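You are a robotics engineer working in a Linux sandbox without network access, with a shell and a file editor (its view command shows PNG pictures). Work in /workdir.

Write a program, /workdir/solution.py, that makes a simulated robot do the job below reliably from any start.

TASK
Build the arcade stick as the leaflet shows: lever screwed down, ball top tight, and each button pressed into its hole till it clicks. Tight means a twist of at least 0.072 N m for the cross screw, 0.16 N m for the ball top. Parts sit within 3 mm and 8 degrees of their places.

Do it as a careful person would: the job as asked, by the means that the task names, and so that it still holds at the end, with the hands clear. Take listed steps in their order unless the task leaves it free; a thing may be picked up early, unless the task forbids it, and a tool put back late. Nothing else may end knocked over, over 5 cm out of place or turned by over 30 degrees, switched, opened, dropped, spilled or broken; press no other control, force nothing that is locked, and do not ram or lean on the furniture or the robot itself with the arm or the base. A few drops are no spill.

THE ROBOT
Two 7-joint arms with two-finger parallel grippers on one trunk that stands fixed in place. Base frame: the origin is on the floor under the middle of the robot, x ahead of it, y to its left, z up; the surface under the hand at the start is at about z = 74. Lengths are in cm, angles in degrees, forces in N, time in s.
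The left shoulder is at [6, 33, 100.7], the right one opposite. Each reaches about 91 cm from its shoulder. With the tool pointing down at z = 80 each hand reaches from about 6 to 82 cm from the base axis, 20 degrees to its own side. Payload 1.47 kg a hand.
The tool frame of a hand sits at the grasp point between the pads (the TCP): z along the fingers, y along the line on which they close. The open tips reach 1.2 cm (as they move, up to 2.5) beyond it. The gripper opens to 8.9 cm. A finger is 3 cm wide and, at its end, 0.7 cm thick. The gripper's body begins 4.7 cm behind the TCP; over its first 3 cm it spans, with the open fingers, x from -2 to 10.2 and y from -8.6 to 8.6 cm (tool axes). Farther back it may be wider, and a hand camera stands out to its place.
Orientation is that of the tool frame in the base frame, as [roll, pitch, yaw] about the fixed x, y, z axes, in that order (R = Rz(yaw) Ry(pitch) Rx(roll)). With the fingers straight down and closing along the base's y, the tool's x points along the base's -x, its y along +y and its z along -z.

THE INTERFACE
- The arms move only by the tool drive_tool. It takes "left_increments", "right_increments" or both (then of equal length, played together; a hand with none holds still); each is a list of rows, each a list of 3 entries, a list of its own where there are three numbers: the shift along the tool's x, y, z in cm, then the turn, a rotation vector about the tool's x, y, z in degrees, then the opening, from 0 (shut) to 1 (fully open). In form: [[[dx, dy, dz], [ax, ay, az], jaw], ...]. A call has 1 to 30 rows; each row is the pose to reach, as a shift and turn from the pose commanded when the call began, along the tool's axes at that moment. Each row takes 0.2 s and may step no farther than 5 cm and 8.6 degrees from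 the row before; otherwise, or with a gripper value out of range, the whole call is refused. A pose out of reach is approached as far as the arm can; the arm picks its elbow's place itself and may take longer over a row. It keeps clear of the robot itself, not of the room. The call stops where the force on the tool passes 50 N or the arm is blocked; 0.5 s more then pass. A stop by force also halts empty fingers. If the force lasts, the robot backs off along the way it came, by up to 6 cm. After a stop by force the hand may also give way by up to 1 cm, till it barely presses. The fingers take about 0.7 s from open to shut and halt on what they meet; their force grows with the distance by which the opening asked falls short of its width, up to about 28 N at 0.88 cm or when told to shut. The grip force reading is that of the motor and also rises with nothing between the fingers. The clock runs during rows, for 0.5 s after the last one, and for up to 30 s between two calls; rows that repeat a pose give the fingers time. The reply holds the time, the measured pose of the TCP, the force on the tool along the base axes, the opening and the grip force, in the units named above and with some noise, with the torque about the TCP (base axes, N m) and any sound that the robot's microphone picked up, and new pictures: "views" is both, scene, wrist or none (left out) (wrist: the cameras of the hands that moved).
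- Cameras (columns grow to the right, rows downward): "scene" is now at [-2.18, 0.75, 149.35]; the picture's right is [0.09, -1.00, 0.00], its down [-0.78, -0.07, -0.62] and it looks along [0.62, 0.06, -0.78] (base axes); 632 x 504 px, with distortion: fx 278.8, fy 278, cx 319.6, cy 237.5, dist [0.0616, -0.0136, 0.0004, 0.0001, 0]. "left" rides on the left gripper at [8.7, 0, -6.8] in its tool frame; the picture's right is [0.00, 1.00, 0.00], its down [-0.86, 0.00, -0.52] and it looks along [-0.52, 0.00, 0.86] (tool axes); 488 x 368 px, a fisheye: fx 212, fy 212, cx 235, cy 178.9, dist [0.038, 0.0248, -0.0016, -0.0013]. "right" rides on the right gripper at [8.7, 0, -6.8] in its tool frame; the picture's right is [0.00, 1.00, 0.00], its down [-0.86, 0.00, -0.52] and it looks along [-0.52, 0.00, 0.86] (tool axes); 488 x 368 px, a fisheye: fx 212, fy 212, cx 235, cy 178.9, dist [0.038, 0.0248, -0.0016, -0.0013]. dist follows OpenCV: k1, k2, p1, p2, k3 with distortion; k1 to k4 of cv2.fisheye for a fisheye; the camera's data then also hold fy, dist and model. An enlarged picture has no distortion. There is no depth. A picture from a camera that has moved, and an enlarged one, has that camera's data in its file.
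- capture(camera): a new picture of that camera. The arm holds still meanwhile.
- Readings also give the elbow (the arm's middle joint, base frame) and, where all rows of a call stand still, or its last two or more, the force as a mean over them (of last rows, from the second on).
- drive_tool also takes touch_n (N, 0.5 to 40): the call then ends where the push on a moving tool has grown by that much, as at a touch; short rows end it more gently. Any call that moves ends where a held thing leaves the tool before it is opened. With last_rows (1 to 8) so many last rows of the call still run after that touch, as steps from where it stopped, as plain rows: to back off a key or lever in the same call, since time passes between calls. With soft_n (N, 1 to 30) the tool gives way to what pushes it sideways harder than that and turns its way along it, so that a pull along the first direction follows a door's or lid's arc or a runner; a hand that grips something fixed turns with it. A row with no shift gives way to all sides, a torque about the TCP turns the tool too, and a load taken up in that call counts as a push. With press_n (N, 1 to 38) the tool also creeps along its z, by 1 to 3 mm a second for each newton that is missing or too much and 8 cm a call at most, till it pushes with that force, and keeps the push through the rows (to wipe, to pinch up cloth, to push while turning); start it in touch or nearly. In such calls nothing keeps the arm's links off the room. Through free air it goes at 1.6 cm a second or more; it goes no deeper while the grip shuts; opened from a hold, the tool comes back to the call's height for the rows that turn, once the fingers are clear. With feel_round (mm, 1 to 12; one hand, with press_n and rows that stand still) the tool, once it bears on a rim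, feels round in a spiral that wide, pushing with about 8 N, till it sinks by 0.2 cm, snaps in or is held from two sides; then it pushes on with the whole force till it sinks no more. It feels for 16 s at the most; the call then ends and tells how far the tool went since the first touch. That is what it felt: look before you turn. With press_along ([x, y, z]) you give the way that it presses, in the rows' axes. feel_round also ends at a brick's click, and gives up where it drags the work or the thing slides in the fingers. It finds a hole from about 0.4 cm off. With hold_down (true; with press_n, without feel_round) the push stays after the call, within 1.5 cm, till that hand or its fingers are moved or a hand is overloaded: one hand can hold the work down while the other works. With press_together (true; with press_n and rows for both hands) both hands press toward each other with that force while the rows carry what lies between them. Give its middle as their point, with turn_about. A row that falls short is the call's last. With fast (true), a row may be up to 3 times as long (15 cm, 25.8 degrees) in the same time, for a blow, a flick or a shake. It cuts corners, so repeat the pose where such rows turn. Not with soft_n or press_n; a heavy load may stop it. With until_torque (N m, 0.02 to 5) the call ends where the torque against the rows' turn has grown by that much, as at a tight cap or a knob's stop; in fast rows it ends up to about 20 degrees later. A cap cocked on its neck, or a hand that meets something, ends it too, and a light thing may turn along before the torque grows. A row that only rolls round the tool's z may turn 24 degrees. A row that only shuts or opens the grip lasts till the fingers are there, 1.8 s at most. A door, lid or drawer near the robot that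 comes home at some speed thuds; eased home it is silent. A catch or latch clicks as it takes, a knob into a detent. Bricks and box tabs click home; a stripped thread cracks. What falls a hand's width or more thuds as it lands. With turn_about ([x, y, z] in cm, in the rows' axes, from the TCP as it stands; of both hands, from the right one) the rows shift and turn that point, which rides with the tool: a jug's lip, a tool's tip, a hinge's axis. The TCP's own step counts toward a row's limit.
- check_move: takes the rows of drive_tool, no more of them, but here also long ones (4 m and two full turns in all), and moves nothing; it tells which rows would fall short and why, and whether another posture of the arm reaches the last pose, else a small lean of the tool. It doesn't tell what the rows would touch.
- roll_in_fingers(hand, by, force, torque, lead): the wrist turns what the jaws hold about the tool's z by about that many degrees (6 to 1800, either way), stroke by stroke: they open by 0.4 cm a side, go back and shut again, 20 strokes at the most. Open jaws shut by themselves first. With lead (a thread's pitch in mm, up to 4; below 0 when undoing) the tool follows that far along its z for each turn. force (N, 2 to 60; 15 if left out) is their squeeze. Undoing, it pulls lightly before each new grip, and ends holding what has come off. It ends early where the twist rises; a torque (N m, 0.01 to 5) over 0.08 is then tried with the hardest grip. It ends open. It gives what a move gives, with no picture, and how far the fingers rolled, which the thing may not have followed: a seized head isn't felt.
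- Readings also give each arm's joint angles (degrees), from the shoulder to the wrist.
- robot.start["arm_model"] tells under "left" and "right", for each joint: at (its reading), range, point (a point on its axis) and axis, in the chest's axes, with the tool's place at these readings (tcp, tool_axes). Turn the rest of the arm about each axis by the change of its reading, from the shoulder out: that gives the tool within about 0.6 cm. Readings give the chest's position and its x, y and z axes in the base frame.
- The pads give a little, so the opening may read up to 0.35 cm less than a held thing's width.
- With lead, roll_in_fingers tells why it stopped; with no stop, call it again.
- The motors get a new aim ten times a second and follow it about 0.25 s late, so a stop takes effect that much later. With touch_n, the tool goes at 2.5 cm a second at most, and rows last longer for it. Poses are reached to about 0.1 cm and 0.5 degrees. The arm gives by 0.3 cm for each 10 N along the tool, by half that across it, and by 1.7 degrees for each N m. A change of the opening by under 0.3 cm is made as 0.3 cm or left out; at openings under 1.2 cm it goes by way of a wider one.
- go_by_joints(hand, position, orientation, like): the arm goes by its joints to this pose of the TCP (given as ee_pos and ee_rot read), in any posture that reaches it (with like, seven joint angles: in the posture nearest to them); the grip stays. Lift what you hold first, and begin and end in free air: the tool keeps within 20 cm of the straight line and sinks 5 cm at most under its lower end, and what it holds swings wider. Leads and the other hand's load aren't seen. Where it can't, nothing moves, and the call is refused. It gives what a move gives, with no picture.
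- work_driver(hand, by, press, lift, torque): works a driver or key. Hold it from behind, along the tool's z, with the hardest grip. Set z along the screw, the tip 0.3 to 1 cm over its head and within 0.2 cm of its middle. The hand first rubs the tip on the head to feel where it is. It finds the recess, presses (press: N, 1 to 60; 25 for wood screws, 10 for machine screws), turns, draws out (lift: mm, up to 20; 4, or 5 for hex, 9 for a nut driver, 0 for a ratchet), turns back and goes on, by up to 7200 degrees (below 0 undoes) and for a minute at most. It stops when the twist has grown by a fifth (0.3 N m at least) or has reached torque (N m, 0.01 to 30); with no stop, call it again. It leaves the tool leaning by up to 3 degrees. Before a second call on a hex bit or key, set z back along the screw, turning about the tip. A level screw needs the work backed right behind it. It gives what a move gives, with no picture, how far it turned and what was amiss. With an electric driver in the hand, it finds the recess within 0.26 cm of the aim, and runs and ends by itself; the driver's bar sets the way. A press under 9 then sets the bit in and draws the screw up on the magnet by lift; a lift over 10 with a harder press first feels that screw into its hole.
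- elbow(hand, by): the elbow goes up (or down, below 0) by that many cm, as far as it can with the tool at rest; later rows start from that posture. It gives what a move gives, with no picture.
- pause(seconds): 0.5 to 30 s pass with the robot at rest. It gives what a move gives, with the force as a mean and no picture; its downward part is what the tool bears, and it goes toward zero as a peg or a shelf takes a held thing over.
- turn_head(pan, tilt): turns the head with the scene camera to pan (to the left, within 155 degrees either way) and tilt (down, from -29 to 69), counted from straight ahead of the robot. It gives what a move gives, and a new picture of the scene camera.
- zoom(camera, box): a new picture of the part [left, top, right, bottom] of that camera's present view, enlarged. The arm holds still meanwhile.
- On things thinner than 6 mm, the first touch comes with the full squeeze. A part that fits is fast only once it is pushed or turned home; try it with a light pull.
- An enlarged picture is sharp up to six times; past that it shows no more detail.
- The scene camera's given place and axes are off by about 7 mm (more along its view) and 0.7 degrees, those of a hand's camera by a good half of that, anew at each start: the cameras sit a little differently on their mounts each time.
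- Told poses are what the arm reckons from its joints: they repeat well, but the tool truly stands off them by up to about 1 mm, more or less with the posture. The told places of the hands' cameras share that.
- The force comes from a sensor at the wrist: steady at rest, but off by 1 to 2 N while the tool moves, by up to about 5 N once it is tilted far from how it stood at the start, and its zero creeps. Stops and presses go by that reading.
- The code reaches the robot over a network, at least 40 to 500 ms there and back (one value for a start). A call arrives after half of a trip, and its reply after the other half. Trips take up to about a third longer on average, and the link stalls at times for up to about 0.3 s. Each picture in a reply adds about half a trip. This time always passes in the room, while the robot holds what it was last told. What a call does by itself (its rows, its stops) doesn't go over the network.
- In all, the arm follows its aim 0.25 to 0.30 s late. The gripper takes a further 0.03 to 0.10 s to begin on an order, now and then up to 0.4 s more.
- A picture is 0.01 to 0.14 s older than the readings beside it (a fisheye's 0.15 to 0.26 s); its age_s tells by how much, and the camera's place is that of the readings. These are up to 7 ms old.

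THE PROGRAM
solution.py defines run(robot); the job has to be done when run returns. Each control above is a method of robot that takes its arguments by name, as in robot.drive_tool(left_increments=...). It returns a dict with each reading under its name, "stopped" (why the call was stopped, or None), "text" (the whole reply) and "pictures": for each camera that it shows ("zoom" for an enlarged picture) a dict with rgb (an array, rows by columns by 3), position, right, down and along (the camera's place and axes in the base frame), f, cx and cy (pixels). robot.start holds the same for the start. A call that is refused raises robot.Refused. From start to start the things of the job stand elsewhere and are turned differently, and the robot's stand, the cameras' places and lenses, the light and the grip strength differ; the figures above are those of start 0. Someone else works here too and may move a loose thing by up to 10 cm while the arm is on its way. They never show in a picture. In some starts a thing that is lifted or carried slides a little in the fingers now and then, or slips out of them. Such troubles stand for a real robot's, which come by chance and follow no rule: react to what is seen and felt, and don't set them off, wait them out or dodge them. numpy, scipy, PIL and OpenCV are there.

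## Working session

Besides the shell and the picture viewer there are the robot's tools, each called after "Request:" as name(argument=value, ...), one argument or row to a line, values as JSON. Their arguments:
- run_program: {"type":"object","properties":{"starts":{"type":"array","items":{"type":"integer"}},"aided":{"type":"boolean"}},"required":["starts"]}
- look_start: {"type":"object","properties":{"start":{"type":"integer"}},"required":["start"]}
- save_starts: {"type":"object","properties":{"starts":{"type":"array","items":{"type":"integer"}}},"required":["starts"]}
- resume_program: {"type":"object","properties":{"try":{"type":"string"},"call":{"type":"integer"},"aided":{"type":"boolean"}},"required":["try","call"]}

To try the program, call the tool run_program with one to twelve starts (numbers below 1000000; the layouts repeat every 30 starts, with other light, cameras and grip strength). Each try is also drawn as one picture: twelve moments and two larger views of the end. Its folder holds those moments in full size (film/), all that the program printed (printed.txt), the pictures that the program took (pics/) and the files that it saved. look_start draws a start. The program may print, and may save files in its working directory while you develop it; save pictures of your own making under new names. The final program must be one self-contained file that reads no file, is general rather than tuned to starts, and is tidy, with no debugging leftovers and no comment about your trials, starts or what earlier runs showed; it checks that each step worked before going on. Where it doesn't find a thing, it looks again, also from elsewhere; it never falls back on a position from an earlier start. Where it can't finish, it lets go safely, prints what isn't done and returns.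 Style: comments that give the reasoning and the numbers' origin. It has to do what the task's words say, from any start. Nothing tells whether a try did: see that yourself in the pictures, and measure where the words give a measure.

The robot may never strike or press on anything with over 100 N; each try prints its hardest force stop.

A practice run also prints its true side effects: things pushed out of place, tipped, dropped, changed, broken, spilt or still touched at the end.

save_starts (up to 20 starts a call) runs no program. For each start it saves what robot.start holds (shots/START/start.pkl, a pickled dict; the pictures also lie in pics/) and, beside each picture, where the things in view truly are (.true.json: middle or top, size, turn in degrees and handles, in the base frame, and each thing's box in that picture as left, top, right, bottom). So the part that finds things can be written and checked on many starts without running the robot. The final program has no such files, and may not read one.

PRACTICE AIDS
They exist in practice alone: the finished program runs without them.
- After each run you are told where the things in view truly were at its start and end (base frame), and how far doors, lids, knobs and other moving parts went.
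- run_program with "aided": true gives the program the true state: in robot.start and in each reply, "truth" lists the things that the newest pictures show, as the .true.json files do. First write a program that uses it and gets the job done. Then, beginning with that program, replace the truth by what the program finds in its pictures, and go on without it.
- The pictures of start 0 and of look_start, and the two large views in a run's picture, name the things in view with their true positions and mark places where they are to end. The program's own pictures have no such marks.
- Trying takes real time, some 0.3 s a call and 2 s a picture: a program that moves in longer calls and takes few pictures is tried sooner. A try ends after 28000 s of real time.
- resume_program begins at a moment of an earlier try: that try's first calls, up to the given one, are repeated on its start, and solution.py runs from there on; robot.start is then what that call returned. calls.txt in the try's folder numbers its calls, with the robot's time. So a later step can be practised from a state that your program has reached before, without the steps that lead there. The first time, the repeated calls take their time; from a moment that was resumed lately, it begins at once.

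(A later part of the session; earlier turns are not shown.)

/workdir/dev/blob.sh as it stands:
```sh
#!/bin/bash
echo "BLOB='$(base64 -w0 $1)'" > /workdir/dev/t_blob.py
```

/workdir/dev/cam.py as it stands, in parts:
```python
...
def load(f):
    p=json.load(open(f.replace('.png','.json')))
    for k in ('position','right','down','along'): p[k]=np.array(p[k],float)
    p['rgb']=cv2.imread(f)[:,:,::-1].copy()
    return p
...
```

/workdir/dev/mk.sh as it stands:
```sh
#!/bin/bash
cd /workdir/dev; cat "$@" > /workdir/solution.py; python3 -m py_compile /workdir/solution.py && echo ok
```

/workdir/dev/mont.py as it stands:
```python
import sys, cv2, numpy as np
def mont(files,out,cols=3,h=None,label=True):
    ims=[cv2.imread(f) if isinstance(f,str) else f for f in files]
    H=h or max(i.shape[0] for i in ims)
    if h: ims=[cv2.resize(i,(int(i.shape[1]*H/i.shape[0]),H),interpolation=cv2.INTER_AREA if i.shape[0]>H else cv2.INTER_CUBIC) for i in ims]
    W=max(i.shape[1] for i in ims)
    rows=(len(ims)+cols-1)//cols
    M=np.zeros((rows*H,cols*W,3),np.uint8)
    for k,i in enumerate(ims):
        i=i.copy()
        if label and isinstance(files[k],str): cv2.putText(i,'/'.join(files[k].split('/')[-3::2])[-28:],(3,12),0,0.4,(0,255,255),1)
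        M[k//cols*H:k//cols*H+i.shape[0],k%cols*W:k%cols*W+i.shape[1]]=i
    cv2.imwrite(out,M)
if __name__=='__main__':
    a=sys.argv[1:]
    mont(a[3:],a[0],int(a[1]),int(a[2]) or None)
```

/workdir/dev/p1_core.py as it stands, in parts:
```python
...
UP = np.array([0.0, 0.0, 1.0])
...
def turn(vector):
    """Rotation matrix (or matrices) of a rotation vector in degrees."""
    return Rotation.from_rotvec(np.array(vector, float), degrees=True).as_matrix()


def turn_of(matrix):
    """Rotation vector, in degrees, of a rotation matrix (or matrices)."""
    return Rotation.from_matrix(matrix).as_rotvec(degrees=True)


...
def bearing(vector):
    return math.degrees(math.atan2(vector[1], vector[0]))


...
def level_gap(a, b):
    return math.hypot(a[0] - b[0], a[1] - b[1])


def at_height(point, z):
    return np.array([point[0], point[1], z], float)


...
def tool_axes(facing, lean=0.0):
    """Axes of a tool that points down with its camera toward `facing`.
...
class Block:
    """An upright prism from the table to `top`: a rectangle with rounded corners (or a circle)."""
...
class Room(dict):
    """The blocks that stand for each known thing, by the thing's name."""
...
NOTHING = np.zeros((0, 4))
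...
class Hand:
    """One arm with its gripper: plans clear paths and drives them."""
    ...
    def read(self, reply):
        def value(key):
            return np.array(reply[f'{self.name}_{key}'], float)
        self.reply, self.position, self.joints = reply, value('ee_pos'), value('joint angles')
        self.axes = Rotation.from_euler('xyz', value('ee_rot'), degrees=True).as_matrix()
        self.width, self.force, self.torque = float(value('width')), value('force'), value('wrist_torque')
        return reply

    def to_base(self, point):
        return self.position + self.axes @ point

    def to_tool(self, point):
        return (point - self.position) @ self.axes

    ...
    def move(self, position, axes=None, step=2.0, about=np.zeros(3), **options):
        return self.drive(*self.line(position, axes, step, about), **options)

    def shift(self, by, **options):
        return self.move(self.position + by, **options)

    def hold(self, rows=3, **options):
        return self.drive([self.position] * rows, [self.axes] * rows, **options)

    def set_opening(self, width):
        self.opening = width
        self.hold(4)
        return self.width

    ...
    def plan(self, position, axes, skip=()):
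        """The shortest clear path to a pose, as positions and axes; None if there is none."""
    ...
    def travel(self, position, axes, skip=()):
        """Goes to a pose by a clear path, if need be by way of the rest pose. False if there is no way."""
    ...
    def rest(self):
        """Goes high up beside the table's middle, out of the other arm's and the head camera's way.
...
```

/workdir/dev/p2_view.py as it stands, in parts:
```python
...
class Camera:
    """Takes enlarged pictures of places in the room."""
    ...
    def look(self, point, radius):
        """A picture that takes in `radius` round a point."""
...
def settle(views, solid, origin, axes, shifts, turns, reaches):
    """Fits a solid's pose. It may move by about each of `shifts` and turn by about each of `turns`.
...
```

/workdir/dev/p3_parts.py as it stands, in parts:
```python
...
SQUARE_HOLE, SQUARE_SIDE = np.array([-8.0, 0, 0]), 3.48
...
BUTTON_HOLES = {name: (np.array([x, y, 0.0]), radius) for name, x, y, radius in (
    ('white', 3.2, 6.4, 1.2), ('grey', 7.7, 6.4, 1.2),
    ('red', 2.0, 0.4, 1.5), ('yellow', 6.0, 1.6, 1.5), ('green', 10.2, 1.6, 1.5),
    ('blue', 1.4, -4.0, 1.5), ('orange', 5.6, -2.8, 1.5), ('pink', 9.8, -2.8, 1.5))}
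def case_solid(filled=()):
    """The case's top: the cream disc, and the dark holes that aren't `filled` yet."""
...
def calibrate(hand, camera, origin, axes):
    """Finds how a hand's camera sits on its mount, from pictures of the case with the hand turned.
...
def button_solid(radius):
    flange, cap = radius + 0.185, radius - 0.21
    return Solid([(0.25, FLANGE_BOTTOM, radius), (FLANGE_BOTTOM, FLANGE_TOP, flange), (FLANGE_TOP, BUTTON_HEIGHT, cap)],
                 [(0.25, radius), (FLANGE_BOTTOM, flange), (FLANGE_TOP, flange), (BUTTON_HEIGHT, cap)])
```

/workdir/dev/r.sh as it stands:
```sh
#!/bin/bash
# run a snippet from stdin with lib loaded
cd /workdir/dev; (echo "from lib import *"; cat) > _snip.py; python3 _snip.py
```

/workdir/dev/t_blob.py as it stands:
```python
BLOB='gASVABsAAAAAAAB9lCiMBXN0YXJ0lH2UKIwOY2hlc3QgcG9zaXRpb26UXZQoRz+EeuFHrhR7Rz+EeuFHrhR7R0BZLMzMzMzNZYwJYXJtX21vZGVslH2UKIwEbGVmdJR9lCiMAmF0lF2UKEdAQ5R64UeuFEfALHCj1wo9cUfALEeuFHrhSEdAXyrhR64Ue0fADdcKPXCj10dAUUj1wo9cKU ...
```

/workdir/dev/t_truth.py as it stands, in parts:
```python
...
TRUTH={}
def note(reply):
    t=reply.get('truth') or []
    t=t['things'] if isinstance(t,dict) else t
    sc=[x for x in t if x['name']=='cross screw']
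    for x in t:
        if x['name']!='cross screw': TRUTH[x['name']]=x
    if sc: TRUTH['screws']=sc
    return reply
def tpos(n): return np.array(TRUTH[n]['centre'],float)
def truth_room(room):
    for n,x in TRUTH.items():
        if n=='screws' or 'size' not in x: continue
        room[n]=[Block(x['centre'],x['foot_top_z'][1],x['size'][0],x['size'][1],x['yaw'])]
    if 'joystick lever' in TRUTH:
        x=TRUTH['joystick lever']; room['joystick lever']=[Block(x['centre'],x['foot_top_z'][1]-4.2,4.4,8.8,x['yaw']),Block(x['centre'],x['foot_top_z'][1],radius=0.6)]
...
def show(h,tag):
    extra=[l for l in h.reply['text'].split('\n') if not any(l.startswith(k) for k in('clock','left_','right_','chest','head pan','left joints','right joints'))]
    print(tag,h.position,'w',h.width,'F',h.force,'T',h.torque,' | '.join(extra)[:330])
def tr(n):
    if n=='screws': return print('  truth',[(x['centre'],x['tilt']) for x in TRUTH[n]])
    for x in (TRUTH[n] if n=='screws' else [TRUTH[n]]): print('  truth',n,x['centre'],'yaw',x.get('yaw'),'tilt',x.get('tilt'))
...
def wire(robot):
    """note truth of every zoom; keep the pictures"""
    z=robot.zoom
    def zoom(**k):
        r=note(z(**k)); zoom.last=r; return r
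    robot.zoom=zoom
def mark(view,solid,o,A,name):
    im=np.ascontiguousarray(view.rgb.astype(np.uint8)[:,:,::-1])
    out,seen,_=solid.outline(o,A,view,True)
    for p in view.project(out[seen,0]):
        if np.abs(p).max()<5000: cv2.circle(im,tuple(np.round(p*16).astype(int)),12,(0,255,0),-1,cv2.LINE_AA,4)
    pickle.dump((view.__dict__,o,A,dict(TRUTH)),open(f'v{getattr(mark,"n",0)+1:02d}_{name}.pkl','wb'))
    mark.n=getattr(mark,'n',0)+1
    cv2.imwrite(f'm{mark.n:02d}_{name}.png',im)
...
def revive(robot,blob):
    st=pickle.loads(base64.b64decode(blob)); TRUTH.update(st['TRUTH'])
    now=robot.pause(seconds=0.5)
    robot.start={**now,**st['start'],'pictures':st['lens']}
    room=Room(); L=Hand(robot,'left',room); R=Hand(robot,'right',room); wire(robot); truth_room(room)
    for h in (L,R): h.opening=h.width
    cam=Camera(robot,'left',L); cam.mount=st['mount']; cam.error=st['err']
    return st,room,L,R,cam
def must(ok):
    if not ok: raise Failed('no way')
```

Request:
resume_program(
  try="019_start1",
  call=153,
  aided=true,
)

```text
start 1: the program ran to its end; ended at 297 s after 36 calls; force stops 0; side effects: stick ball is still touched; picture: runs/021_start1/film.png
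truly, at the start (base frame, cm): arcade stick case middle [48.1, 11.7, 76.6], turned -100.0 degrees; joystick lever middle [69.7, 12.2, 77.7], turned 155.0 degrees; dust washer middle [77.9, 33.6, 76.9], turned -77.0 degrees; ball top middle [75.6, 46.8, 75.7], turned -118.0 degrees; pink push button middle [70.0, 0.9, 75.6], turned 74.0 degrees; white push button middle [79.2, -12.1, 75.6], turned -159.0 degrees; green push button middle [58.8, -30.3, 75.6], turned 168.0 degrees; blue push button middle [61.9, -14.4, 75.6], turned 21.0 degrees; red push button middle [49.6, -23.2, 75.6], turned 162.0 degrees; grey push button middle [73.4, -4.5, 75.6], turned 170.0 degrees; orange push button middle [78.6, 13.1, 75.6], turned -114.0 degrees; yellow push button middle [69.3, -19.6, 75.6], turned 121.0 degrees; electric cross screwdriver middle [46.0, 41.4, 89.9], turned -122.0 degrees; way bar (green end pushed in: it drives in; red: o middle [45.6, 41.7, 84.8], slid to 0.5 (shut -0.5, open 0.5); electric cross screwdriver shaft middle [46.1, 41.4, 79.5], turned to -0.0 degrees (shut 0.0, open 360.0); tool block middle [46.1, 41.4, 77.5], turned -122.0 degrees
truly, at the end (base frame, cm): arcade stick case middle [48.0, 11.8, 76.6], turned -100.0 degrees; joystick lever middle [49.5, 19.8, 79.9], turned 80.0 degrees; dust washer middle [49.5, 19.8, 80.0], turned -116.0 degrees; cross screw middle [62.9, 0.7, 74.3], turned 170.0 degrees; cross screw middle [52.9, 19.2, 79.0], turned 51.0 degrees; ball top middle [49.5, 19.8, 84.7], turned -139.0 degrees; pink push button middle [70.0, 0.9, 75.6], turned 74.0 degrees; white push button middle [79.2, -12.1, 75.6], turned -159.0 degrees; green push button middle [58.8, -30.3, 75.6], turned 168.0 degrees; blue push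 button middle [61.9, -14.4, 75.6], turned 21.0 degrees; red push button middle [49.6, -23.2, 75.6], turned 162.0 degrees; grey push button middle [73.4, -4.5, 75.6], turned 170.0 degrees; orange push button middle [78.6, 13.1, 75.6], turned -114.0 degrees; yellow push button middle [69.3, -19.6, 75.6], turned 121.0 degrees; way bar (green end pushed in: it drives in; red: o middle [45.6, 41.6, 84.8], slid to 0.5 (shut -0.5, open 0.5); electric cross screwdriver middle [45.9, 41.4, 89.9], turned -122.0 degrees
truly, parts that move: way bar (green end pushed in: it drives in; red: o slides from -5 (shut) to 5 (open) mm: 5 at the start, 5 to 5 on the way, 5 at the end; electric cross screwdriver shaft turns from 0 (shut) to 360 (open) degrees: -0 at the start, -2342.2 to -0 on the way, -2342.2 at the end
[77.99 33.53 77.04] 1.0
down [77.38 33.23 78.94] w 4.96 F [0.5 0.1 0. ] T [0.   0.12 0.01] 
grip [77.37 33.22 78.92] w 3.68 F [0.6 0.1 0.1] T [0.   0.11 0.01] 
  truth dust washer [77.9, 33.6, 78.9] yaw -77.0 tilt 0
[-0.01  0.   -0.01] [-0.69  1.18 -0.  ] 1.0
down [ 0.02 -0.03  1.25] [48.93 19.93 82.33] w 3.68 F [ 0.1 -0.3  0.8] T [ 0.03  0.09 -0.01] stopped in row 12 (left hand): the force on the tool changed by as much as was asked; the commanded pose now lies on the row's line, as far along as the tool got
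  truth dust washer [49.6, 19.8, 80.3] yaw -117.0 tilt 0
  truth dust washer [49.6, 19.8, 80.0] yaw -116.0 tilt 0
[75.69 46.75 75.73] 0.9166666666666666
down [75.69 46.65 77.24] w 5.0 F [ 0.3 -0.9 -0.1] T [0.12 0.07 0.  ] 
grip [75.7  46.7  77.22] w 3.36 F [ 0.1 -0.6  0.3] T [ 0.08  0.05 -0.01] 
[-0.   -0.05  1.49]
  truth ball top [73.7, 46.3, 77.7] yaw -118.0 tilt 1
[0.05 0.05 1.42] 1.0
down [ 0.07 -0.11  5.62] [49.58 19.74 86.24] w 3.36 F [ 0.4 -0.7  0.6] T [ 0.1   0.04 -0.02] stopped in row 7 (left hand): the force on the tool changed by as much as was asked; the commanded pose now lies on the row's line, as far along as the tool got
  truth ball top [49.5, 19.8, 84.7] yaw -139.0 tilt 0
```

```bash
cd /workdir; python3 dev/mont.py /tmp/a.png 4 400 runs/021_start1/m0*.png $(ls runs/021_start1/pics/*.png | tail -1); tail -1 runs/021_start1/calls.txt
```

```text
189 297.2 s zoom
```

View /tmp/a.png

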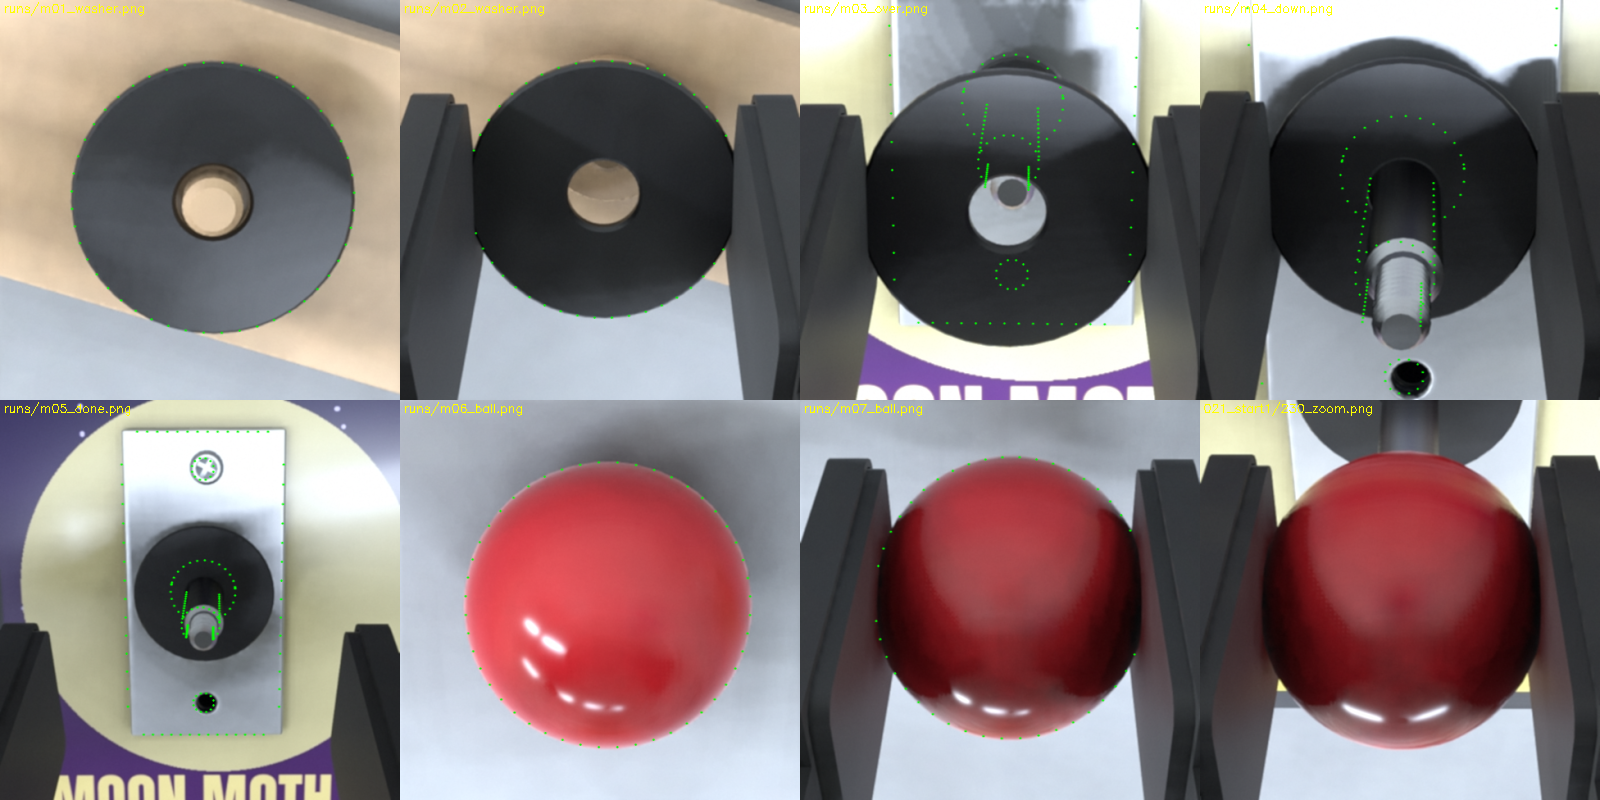

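```bash
cd /workdir/dev; ./blob.sh ../runs/021_start1/state.pkl; cat > t5.py <<'E'
def run(robot):
    st,room,L,R,cam=revive(robot,BLOB); C,CA=st['C'],st['CA']; o=st['o']; L.opening=0
    S=C+CA@SQUARE_HOLE
    for k in range(3):
        r=L.read(robot.roll_in_fingers(hand='left',by=1800,force=15,torque=0.25,lead=1.0)); show(L,f't={r["clock"]}'); cam.look(L.to_base(o),2.4); print(TRUTH['ball top'])
        if r['stopped']: break
    L.opening=5; L.shift(5*UP); room.pop('ball top'); room['joystick lever']=[Block(S,86.5,radius=1.8)]; room.pop('dust washer')
    for n in ('pink','orange'):
        hole,rad=BUTTON_HOLES[n]; B=button_solid(rad-.04); P=at_height(tpos(n+' push button'),74); L.set_opening(4.6)
        T=tool_axes(bearing(P-L.arm.shoulder)-(0 if n=='pink' else 0),20 if n=='pink' else 35); G=np.array([0,0,2.5-.45]); G=G+np.array([-.6,0,0]); F=2.62*UP
        must(L.travel(P+F+4*UP-T@G,T)); v=cam.look(P+2*UP,2.8)
        P,_,q=settle([v],B,P,np.eye(3),np.diag([.3,.3,.03]),[],(.4,.2,.1,.05)); mark(v,B,P,np.eye(3),n); print(P,q)
        L.move(P+F+3*UP-T@G,T); L.move(P+F-T@G,T,touch_n=5); L.set_opening(0); show(L,'grip'); o=L.to_tool(P); OA=L.axes.T
        L.shift(3*UP); v=cam.look(L.to_base(o)+2*UP,2.8); tr(n+' push button')
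        P,A,q=settle([v],B,L.to_base(o),L.axes@OA,np.diag([.1,.1,.05]),[4*L.axes[:,1]],(.2,.1,.05)); mark(v,B,P,A,n); print(L.to_tool(P)-o,turn_of(A),q); o=L.to_tool(P); OA=L.axes.T@A
        room.pop(n+' push button'); L.load=np.array([[*(o+1.5*OA[:,2]),1.9]])
        H=C+CA@hole; T=turn(-15*UP)@A.T@L.axes; must(L.travel(H+3*UP-T@o,T)); v=cam.look(H,9)
        C2,CA2,q=settle([v],case_solid(['lever']),C,CA,np.diag([.2,.2,.05]),[UP],(.3,.2,.1)); print('case',C2-C,turn_of(CA2@CA.T),q); mark(v,case_solid(['lever']),C2,CA2,'case'); H=C2+CA2@hole
        L.move(H+.4*UP-T@o,T); L.move(H-2.45*UP-T@o,T,step=.3,touch_n=5); show(L,f'in {L.to_base(o)-H}'); cam.look(H,3); tr(n+' push button')
        L.set_opening(4.2); L.load=NOTHING; L.shift(4*UP); v=cam.look(H,3); tr(n+' push button'); mark(v,B,H-2.45*UP,np.eye(3),n)
        L.set_opening(0); T=tool_axes(bearing(T[:,0])); G=np.array([0,0,2.47]); L.move(H+3.6*UP-T@G,T); L.move(H+.3*UP-T@G,T,step=.3,touch_n=3); show(L,f'touch {L.to_base(G)-H}')
        for f in (6,12,18,24,30,36):
            L.hold(6,press_n=f); show(L,f'{f} {L.to_base(G)-H}')
            if 'click' in L.reply['text']: break
        L.shift(4*UP); L.set_opening(4); v=cam.look(H,3); print(TRUTH[n+' push button']); mark(v,B,H-2.45*UP,np.eye(3),n)
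E
./mk.sh p1_core.py p2_view.py p3_parts.py t_truth.py t_blob.py t5.py
```

```text
ok
```

Request:
resume_program(
  try="021_start1",
  call=189,
  aided=true,
)

```text
start 1: the program crashed; ended at 474 s after 52 calls; force stops 0; side effects: stick orange is still touched; picture: runs/022_start1/film.png
truly, at the start (base frame, cm): arcade stick case middle [48.1, 11.7, 76.6], turned -100.0 degrees; joystick lever middle [69.7, 12.2, 77.7], turned 155.0 degrees; dust washer middle [77.9, 33.6, 76.9], turned -77.0 degrees; ball top middle [75.6, 46.8, 75.7], turned -118.0 degrees; pink push button middle [70.0, 0.9, 75.6], turned 74.0 degrees; white push button middle [79.2, -12.1, 75.6], turned -159.0 degrees; green push button middle [58.8, -30.3, 75.6], turned 168.0 degrees; blue push button middle [61.9, -14.4, 75.6], turned 21.0 degrees; red push button middle [49.6, -23.2, 75.6], turned 162.0 degrees; grey push button middle [73.4, -4.5, 75.6], turned 170.0 degrees; orange push button middle [78.6, 13.1, 75.6], turned -114.0 degrees; yellow push button middle [69.3, -19.6, 75.6], turned 121.0 degrees; electric cross screwdriver middle [46.0, 41.4, 89.9], turned -122.0 degrees; way bar (green end pushed in: it drives in; red: o middle [45.6, 41.7, 84.8], slid to 0.5 (shut -0.5, open 0.5); electric cross screwdriver shaft middle [46.1, 41.4, 79.5], turned to -0.0 degrees (shut 0.0, open 360.0); tool block middle [46.1, 41.4, 77.5], turned -122.0 degrees
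truly, at the end (base frame, cm): arcade stick case middle [48.0, 11.8, 76.6], turned -100.0 degrees; joystick lever middle [49.5, 19.8, 79.9], turned 80.0 degrees; dust washer middle [49.5, 19.8, 80.0], turned -116.0 degrees; cross screw middle [62.9, 0.7, 74.3], turned 170.0 degrees; cross screw middle [52.9, 19.2, 79.0], turned 51.0 degrees; ball top middle [49.5, 19.8, 84.3], turned -133.0 degrees; pink push button middle [43.6, 2.8, 78.4], turned 57.0 degrees; white push button middle [79.2, -12.1, 75.6], turned -159.0 degrees; green push button middle [58.8, -30.3, 75.6], turned 168.0 degrees; blue push button middle [61.9, -14.4, 75.6], turned 21.0 degrees; red push button middle [49.6, -23.2, 75.6], turned 162.0 degrees; grey push button middle [73.4, -4.5, 75.6], turned 170.0 degrees; orange push button middle [78.6, 13.1, 78.6], turned -114.0 degrees; yellow push button middle [69.3, -19.6, 75.6], turned 121.0 degrees; arcade stick leaflet middle [94.2, 9.7, 87.3], turned -91.0 degrees; screw holder middle [78.3, 32.2, 75.6], turned -77.0 degrees
truly, parts that move: way bar (green end pushed in: it drives in; red: o slides from -5 (shut) to 5 (open) mm: 5 at the start, 5 to 5 on the way, 5 at the end; electric cross screwdriver shaft turns from 0 (shut) to 360 (open) degrees: -0 at the start, -2342.2 to -0 on the way, -2342.2 at the end
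e': [49.5, 19.8, 84.3], 'size': [3.5, 3.4, 3.4], 'yaw': -133.0, 'tilt': 0, 'foot_top_z': [82.6, 86.0]}
[70.    0.88 74.01] 0.4789915966386555
grip [69.9   0.93 78.83] w 3.32 F [ 0.2 -0.2  0. ] T [0.02 0.06 0.  ] 
  truth pink push button [69.9, 0.9, 78.5] yaw 74.0 tilt 0
[-0.02  0.04 -0.03] [0.75 1.5  0.  ] 0.7043478260869566
case [-0.01  0.06  0.1 ] [0.   0.   0.27] 0.8888888888888888
in [-0.08 -0.05 -2.  ] [43.47  2.94 82.09] w 3.32 F [ 0.1 -1.2 -0.3] T [0.   0.04 0.  ] stopped in row 10 (left hand): the force on the tool changed by as much as was asked; the commanded pose now lies on the row's line, as far along as the tool got
  truth pink push button [43.6, 2.8, 78.9] yaw 59.0 tilt 1
  truth pink push button [43.7, 2.8, 78.5] yaw 57.0 tilt 0
touch [0.   0.   0.76] [43.69  2.8  82.53] w 0.0 F [-0.2 -0.2  0.5] T [0.07 0.02 0.  ] stopped in row 12 (left hand): the force on the tool changed by as much as was asked; the commanded pose now lies on the row's line, as far along as the tool got
6 [ 0.02 -0.02  0.75] [43.7   2.78 82.52] w 0.0 F [-1.7  1.1  4.6] T [0.1  0.08 0.  ] 
12 [ 0.02 -0.03  0.74] [43.71  2.77 82.51] w 0.0 F [-4.   2.9 10.7] T [0.17 0.13 0.01] 
18 [ 0.03 -0.02  0.73] [43.71  2.77 82.5 ] w 0.0 F [-6.5  5.1 17. ] T [0.2  0.2  0.01] 
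24 [ 0.03 -0.02  0.72] [43.71  2.77 82.49] w 0.0 F [-8.9  7.1 23.1] T [0.25 0.27 0.01] 
30 [ 0.03 -0.02  0.72] [43.71  2.77 82.49] w 0.0 F [-11.4   9.2  29.4] T [0.3  0.32 0.01] 
36 [-0.02 -0.01  0.62] [43.66  2.78 82.39] w 0.0 F [-13.8  11.3  35.5] T [0.34 0.38 0.01] heard: snap
{'name': 'pink push button', 'centre': [43.6, 2.8, 78.4], 'size': [3.3, 3.3, 3.1], 'yaw': 57.0, 'tilt': 0, 'foot_top_z': [76.8, 80.0]}
[78.63 13.04 74.02] 0.78
grip [78.04 13.26 78.68] w 3.28 F [ 0.4  0.1 -0.2] T [ 0.    0.07 -0.01] 
  truth orange push button [78.6, 13.1, 78.6] yaw -114.0 tilt 0
[ 0.02 -0.04 -0.08] [0.46 1.65 0.  ] 0.9574468085106383
Traceback (most recent call last):
  File "solution.py", line 910, in run
    H=C+CA@hole; T=turn(-15*UP)@A.T@L.axes; must(L.travel(H+3*UP-T@o,T)); v=cam.look(H,9)
                                            ~~~~^^^^^^^^^^^^^^^^^^^^^^^^
  File "solution.py", line 892, in must
    if not ok: raise Failed('no way')
               ^^^^^^^^^^^^^^^^^^^^^^
<run_path>.Failed: no way
```

```bash
cd /workdir; head -4 runs/022_start1/printed.txt | cut -c1-600; python3 dev/mont.py /tmp/a.png 4 400 runs/022_start1/m0[1-7]*.png; grep -v -e pause -e zoom runs/022_start1/calls.txt | sed -n '/^19[0-9]/p'
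```

```text
t=361.9 [49.58 19.76 85.89] w 5.0 F [ 0.  -0.3  0.1] T [0.07 0.04 0.  ] fingers rolled: 1060.0 | strokes: 7
{'name': 'ball top', 'centre': [49.5, 19.8, 84.4], 'size': [3.5, 3.4, 3.4], 'yaw': -119.0, 'tilt': 0, 'foot_top_z': [82.7, 86.1]}
t=407.4 [49.56 19.74 85.88] w 4.92 F [ 0.1 -0.3  0. ] T [ 0.06  0.04 -0.01] fingers rolled: 364.0 | strokes: 5 | stopped: the twist at the wrist rose to the torque asked for
{'name': 'ball top', 'centre': [49.5, 19.8, 84.3], 'size': [3.5, 3.4, 3.4], 'yaw': -133.0, 'tilt': 0, 'foot_top_z': [82.6, 86.0]}
191 361.9 s roll_in_fingers
194 407.4 s roll_in_fingers
197 410.1 s drive_tool
198 411.6 s drive_tool
199 414.7 s drive_tool
```

View /tmp/a.png

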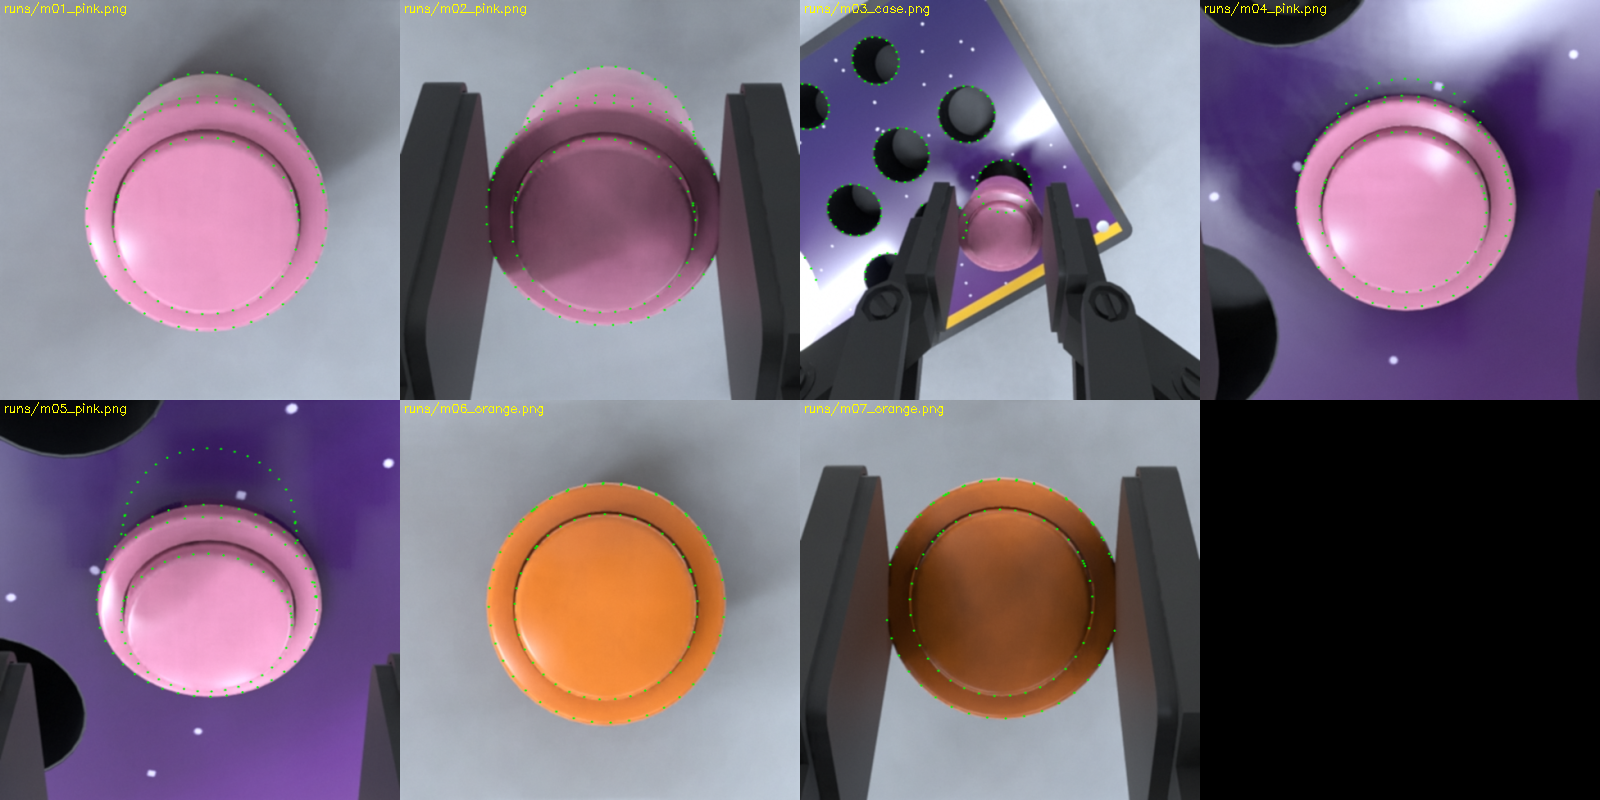

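```bash
cd /workdir/dev
./r.sh <<'E'
z=[]
for i in range(30):
    s=pickle.load(open(f'../shots/{i}/start.pkl','rb')); z.append(np.r_[s['left_ee_pos'],s['right_ee_pos'],s['head pan, tilt'],s['pictures']['scene']['position']])
z=np.array(z); print(z.min(0)); print(z.max(0))
E
cat > t6.py <<'E'
DATA=[]
def run(robot):
    room=Room(); L=Hand(robot,'left',room); R=Hand(robot,'right',room); note(robot.start); wire(robot)
    cams={h.name:Camera(robot,h.name,h) for h in (L,R)}; S=Camera(robot,'scene'); SC=[]
    room['unknown']=[Block((50,0),97,60,160),Block((100,0),101,40,160)]
    def snap(tag,h,P,rad):
        v=(cams[h.name] if h else S).look(np.array(P,float),rad)
        d=dict(v.__dict__); d['rgb']=d['rgb'].astype(np.uint8); DATA.append((tag,h and h.name,d))
        for s in TRUTH.get('screws',[]):
            if not any(level_gap(s['centre'],o['centre'])<.5 for o in SC): SC.append(s)
        return v
    must(R.rest()); must(L.rest())
    snap('scene',None,(60,0,76),58); snap('leaflet',None,(90,8,86),30)
    for h in (R,L):
        for x,y in ((42,42),(68,42),(68,14),(42,14)):
            eye=np.array([x,y*h.arm.side,114.]); T=tool_axes(bearing(eye-h.arm.shoulder),15)
            must(h.travel(eye-T@[8.7,0,-6.8],T)); n=len(SC); snap('wide',h,at_height(eye,74),20)
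            for s in SC[n:]: snap('narrow',h,s['centre'],3)
        must(h.rest())
    room.pop('unknown'); truth_room(room); c=TRUTH['arcade stick case']; ERR={}
    for h in (R,L):
        cam=cams[h.name]; look=cam.look
        def spy(p,r):
            v=look(p,r); d=dict(v.__dict__); d['rgb']=d['rgb'].astype(np.uint8); DATA.append(('cal',h.name,d)); return v
        cam.look=spy
        try: ERR[h.name]=(calibrate(h,cam,at_height(c['centre'],79.2)+[.5,-.5,0],turn((c['yaw']+2)*UP)),cam.error)
        except Failed as e: print(e)
        cam.look=look
        for s in SC:
            P=np.array(s['centre'])
            if (P[1]>0)==(h is L):
                for f,lean,up in ((0,25,7),(40,30,7),(-40,30,7),(0,35,12),(0,35,18)):
                    T=tool_axes(bearing(P-h.arm.shoulder)+f,lean); p=P+up*UP-T@[0,0,2]
                    if h.plan(p,T) is not None: h.travel(p,T); snap('screw',h,P,1.8); break
        must(h.rest())
    pickle.dump((DATA,TRUTH,SC,ERR),open('data.pkl','wb'))
E
./mk.sh p1_core.py p2_view.py p3_parts.py t_truth.py t6.py
```

```text
[ 35.75   0.87  99.78  34.51 -35.14 100.59 -13.2   43.    -2.82  -1.78 148.66]
[ 50.84  66.55 110.31  47.62 -12.44 110.79  10.8   56.8   -1.32   1.5  150.64]
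ok
```

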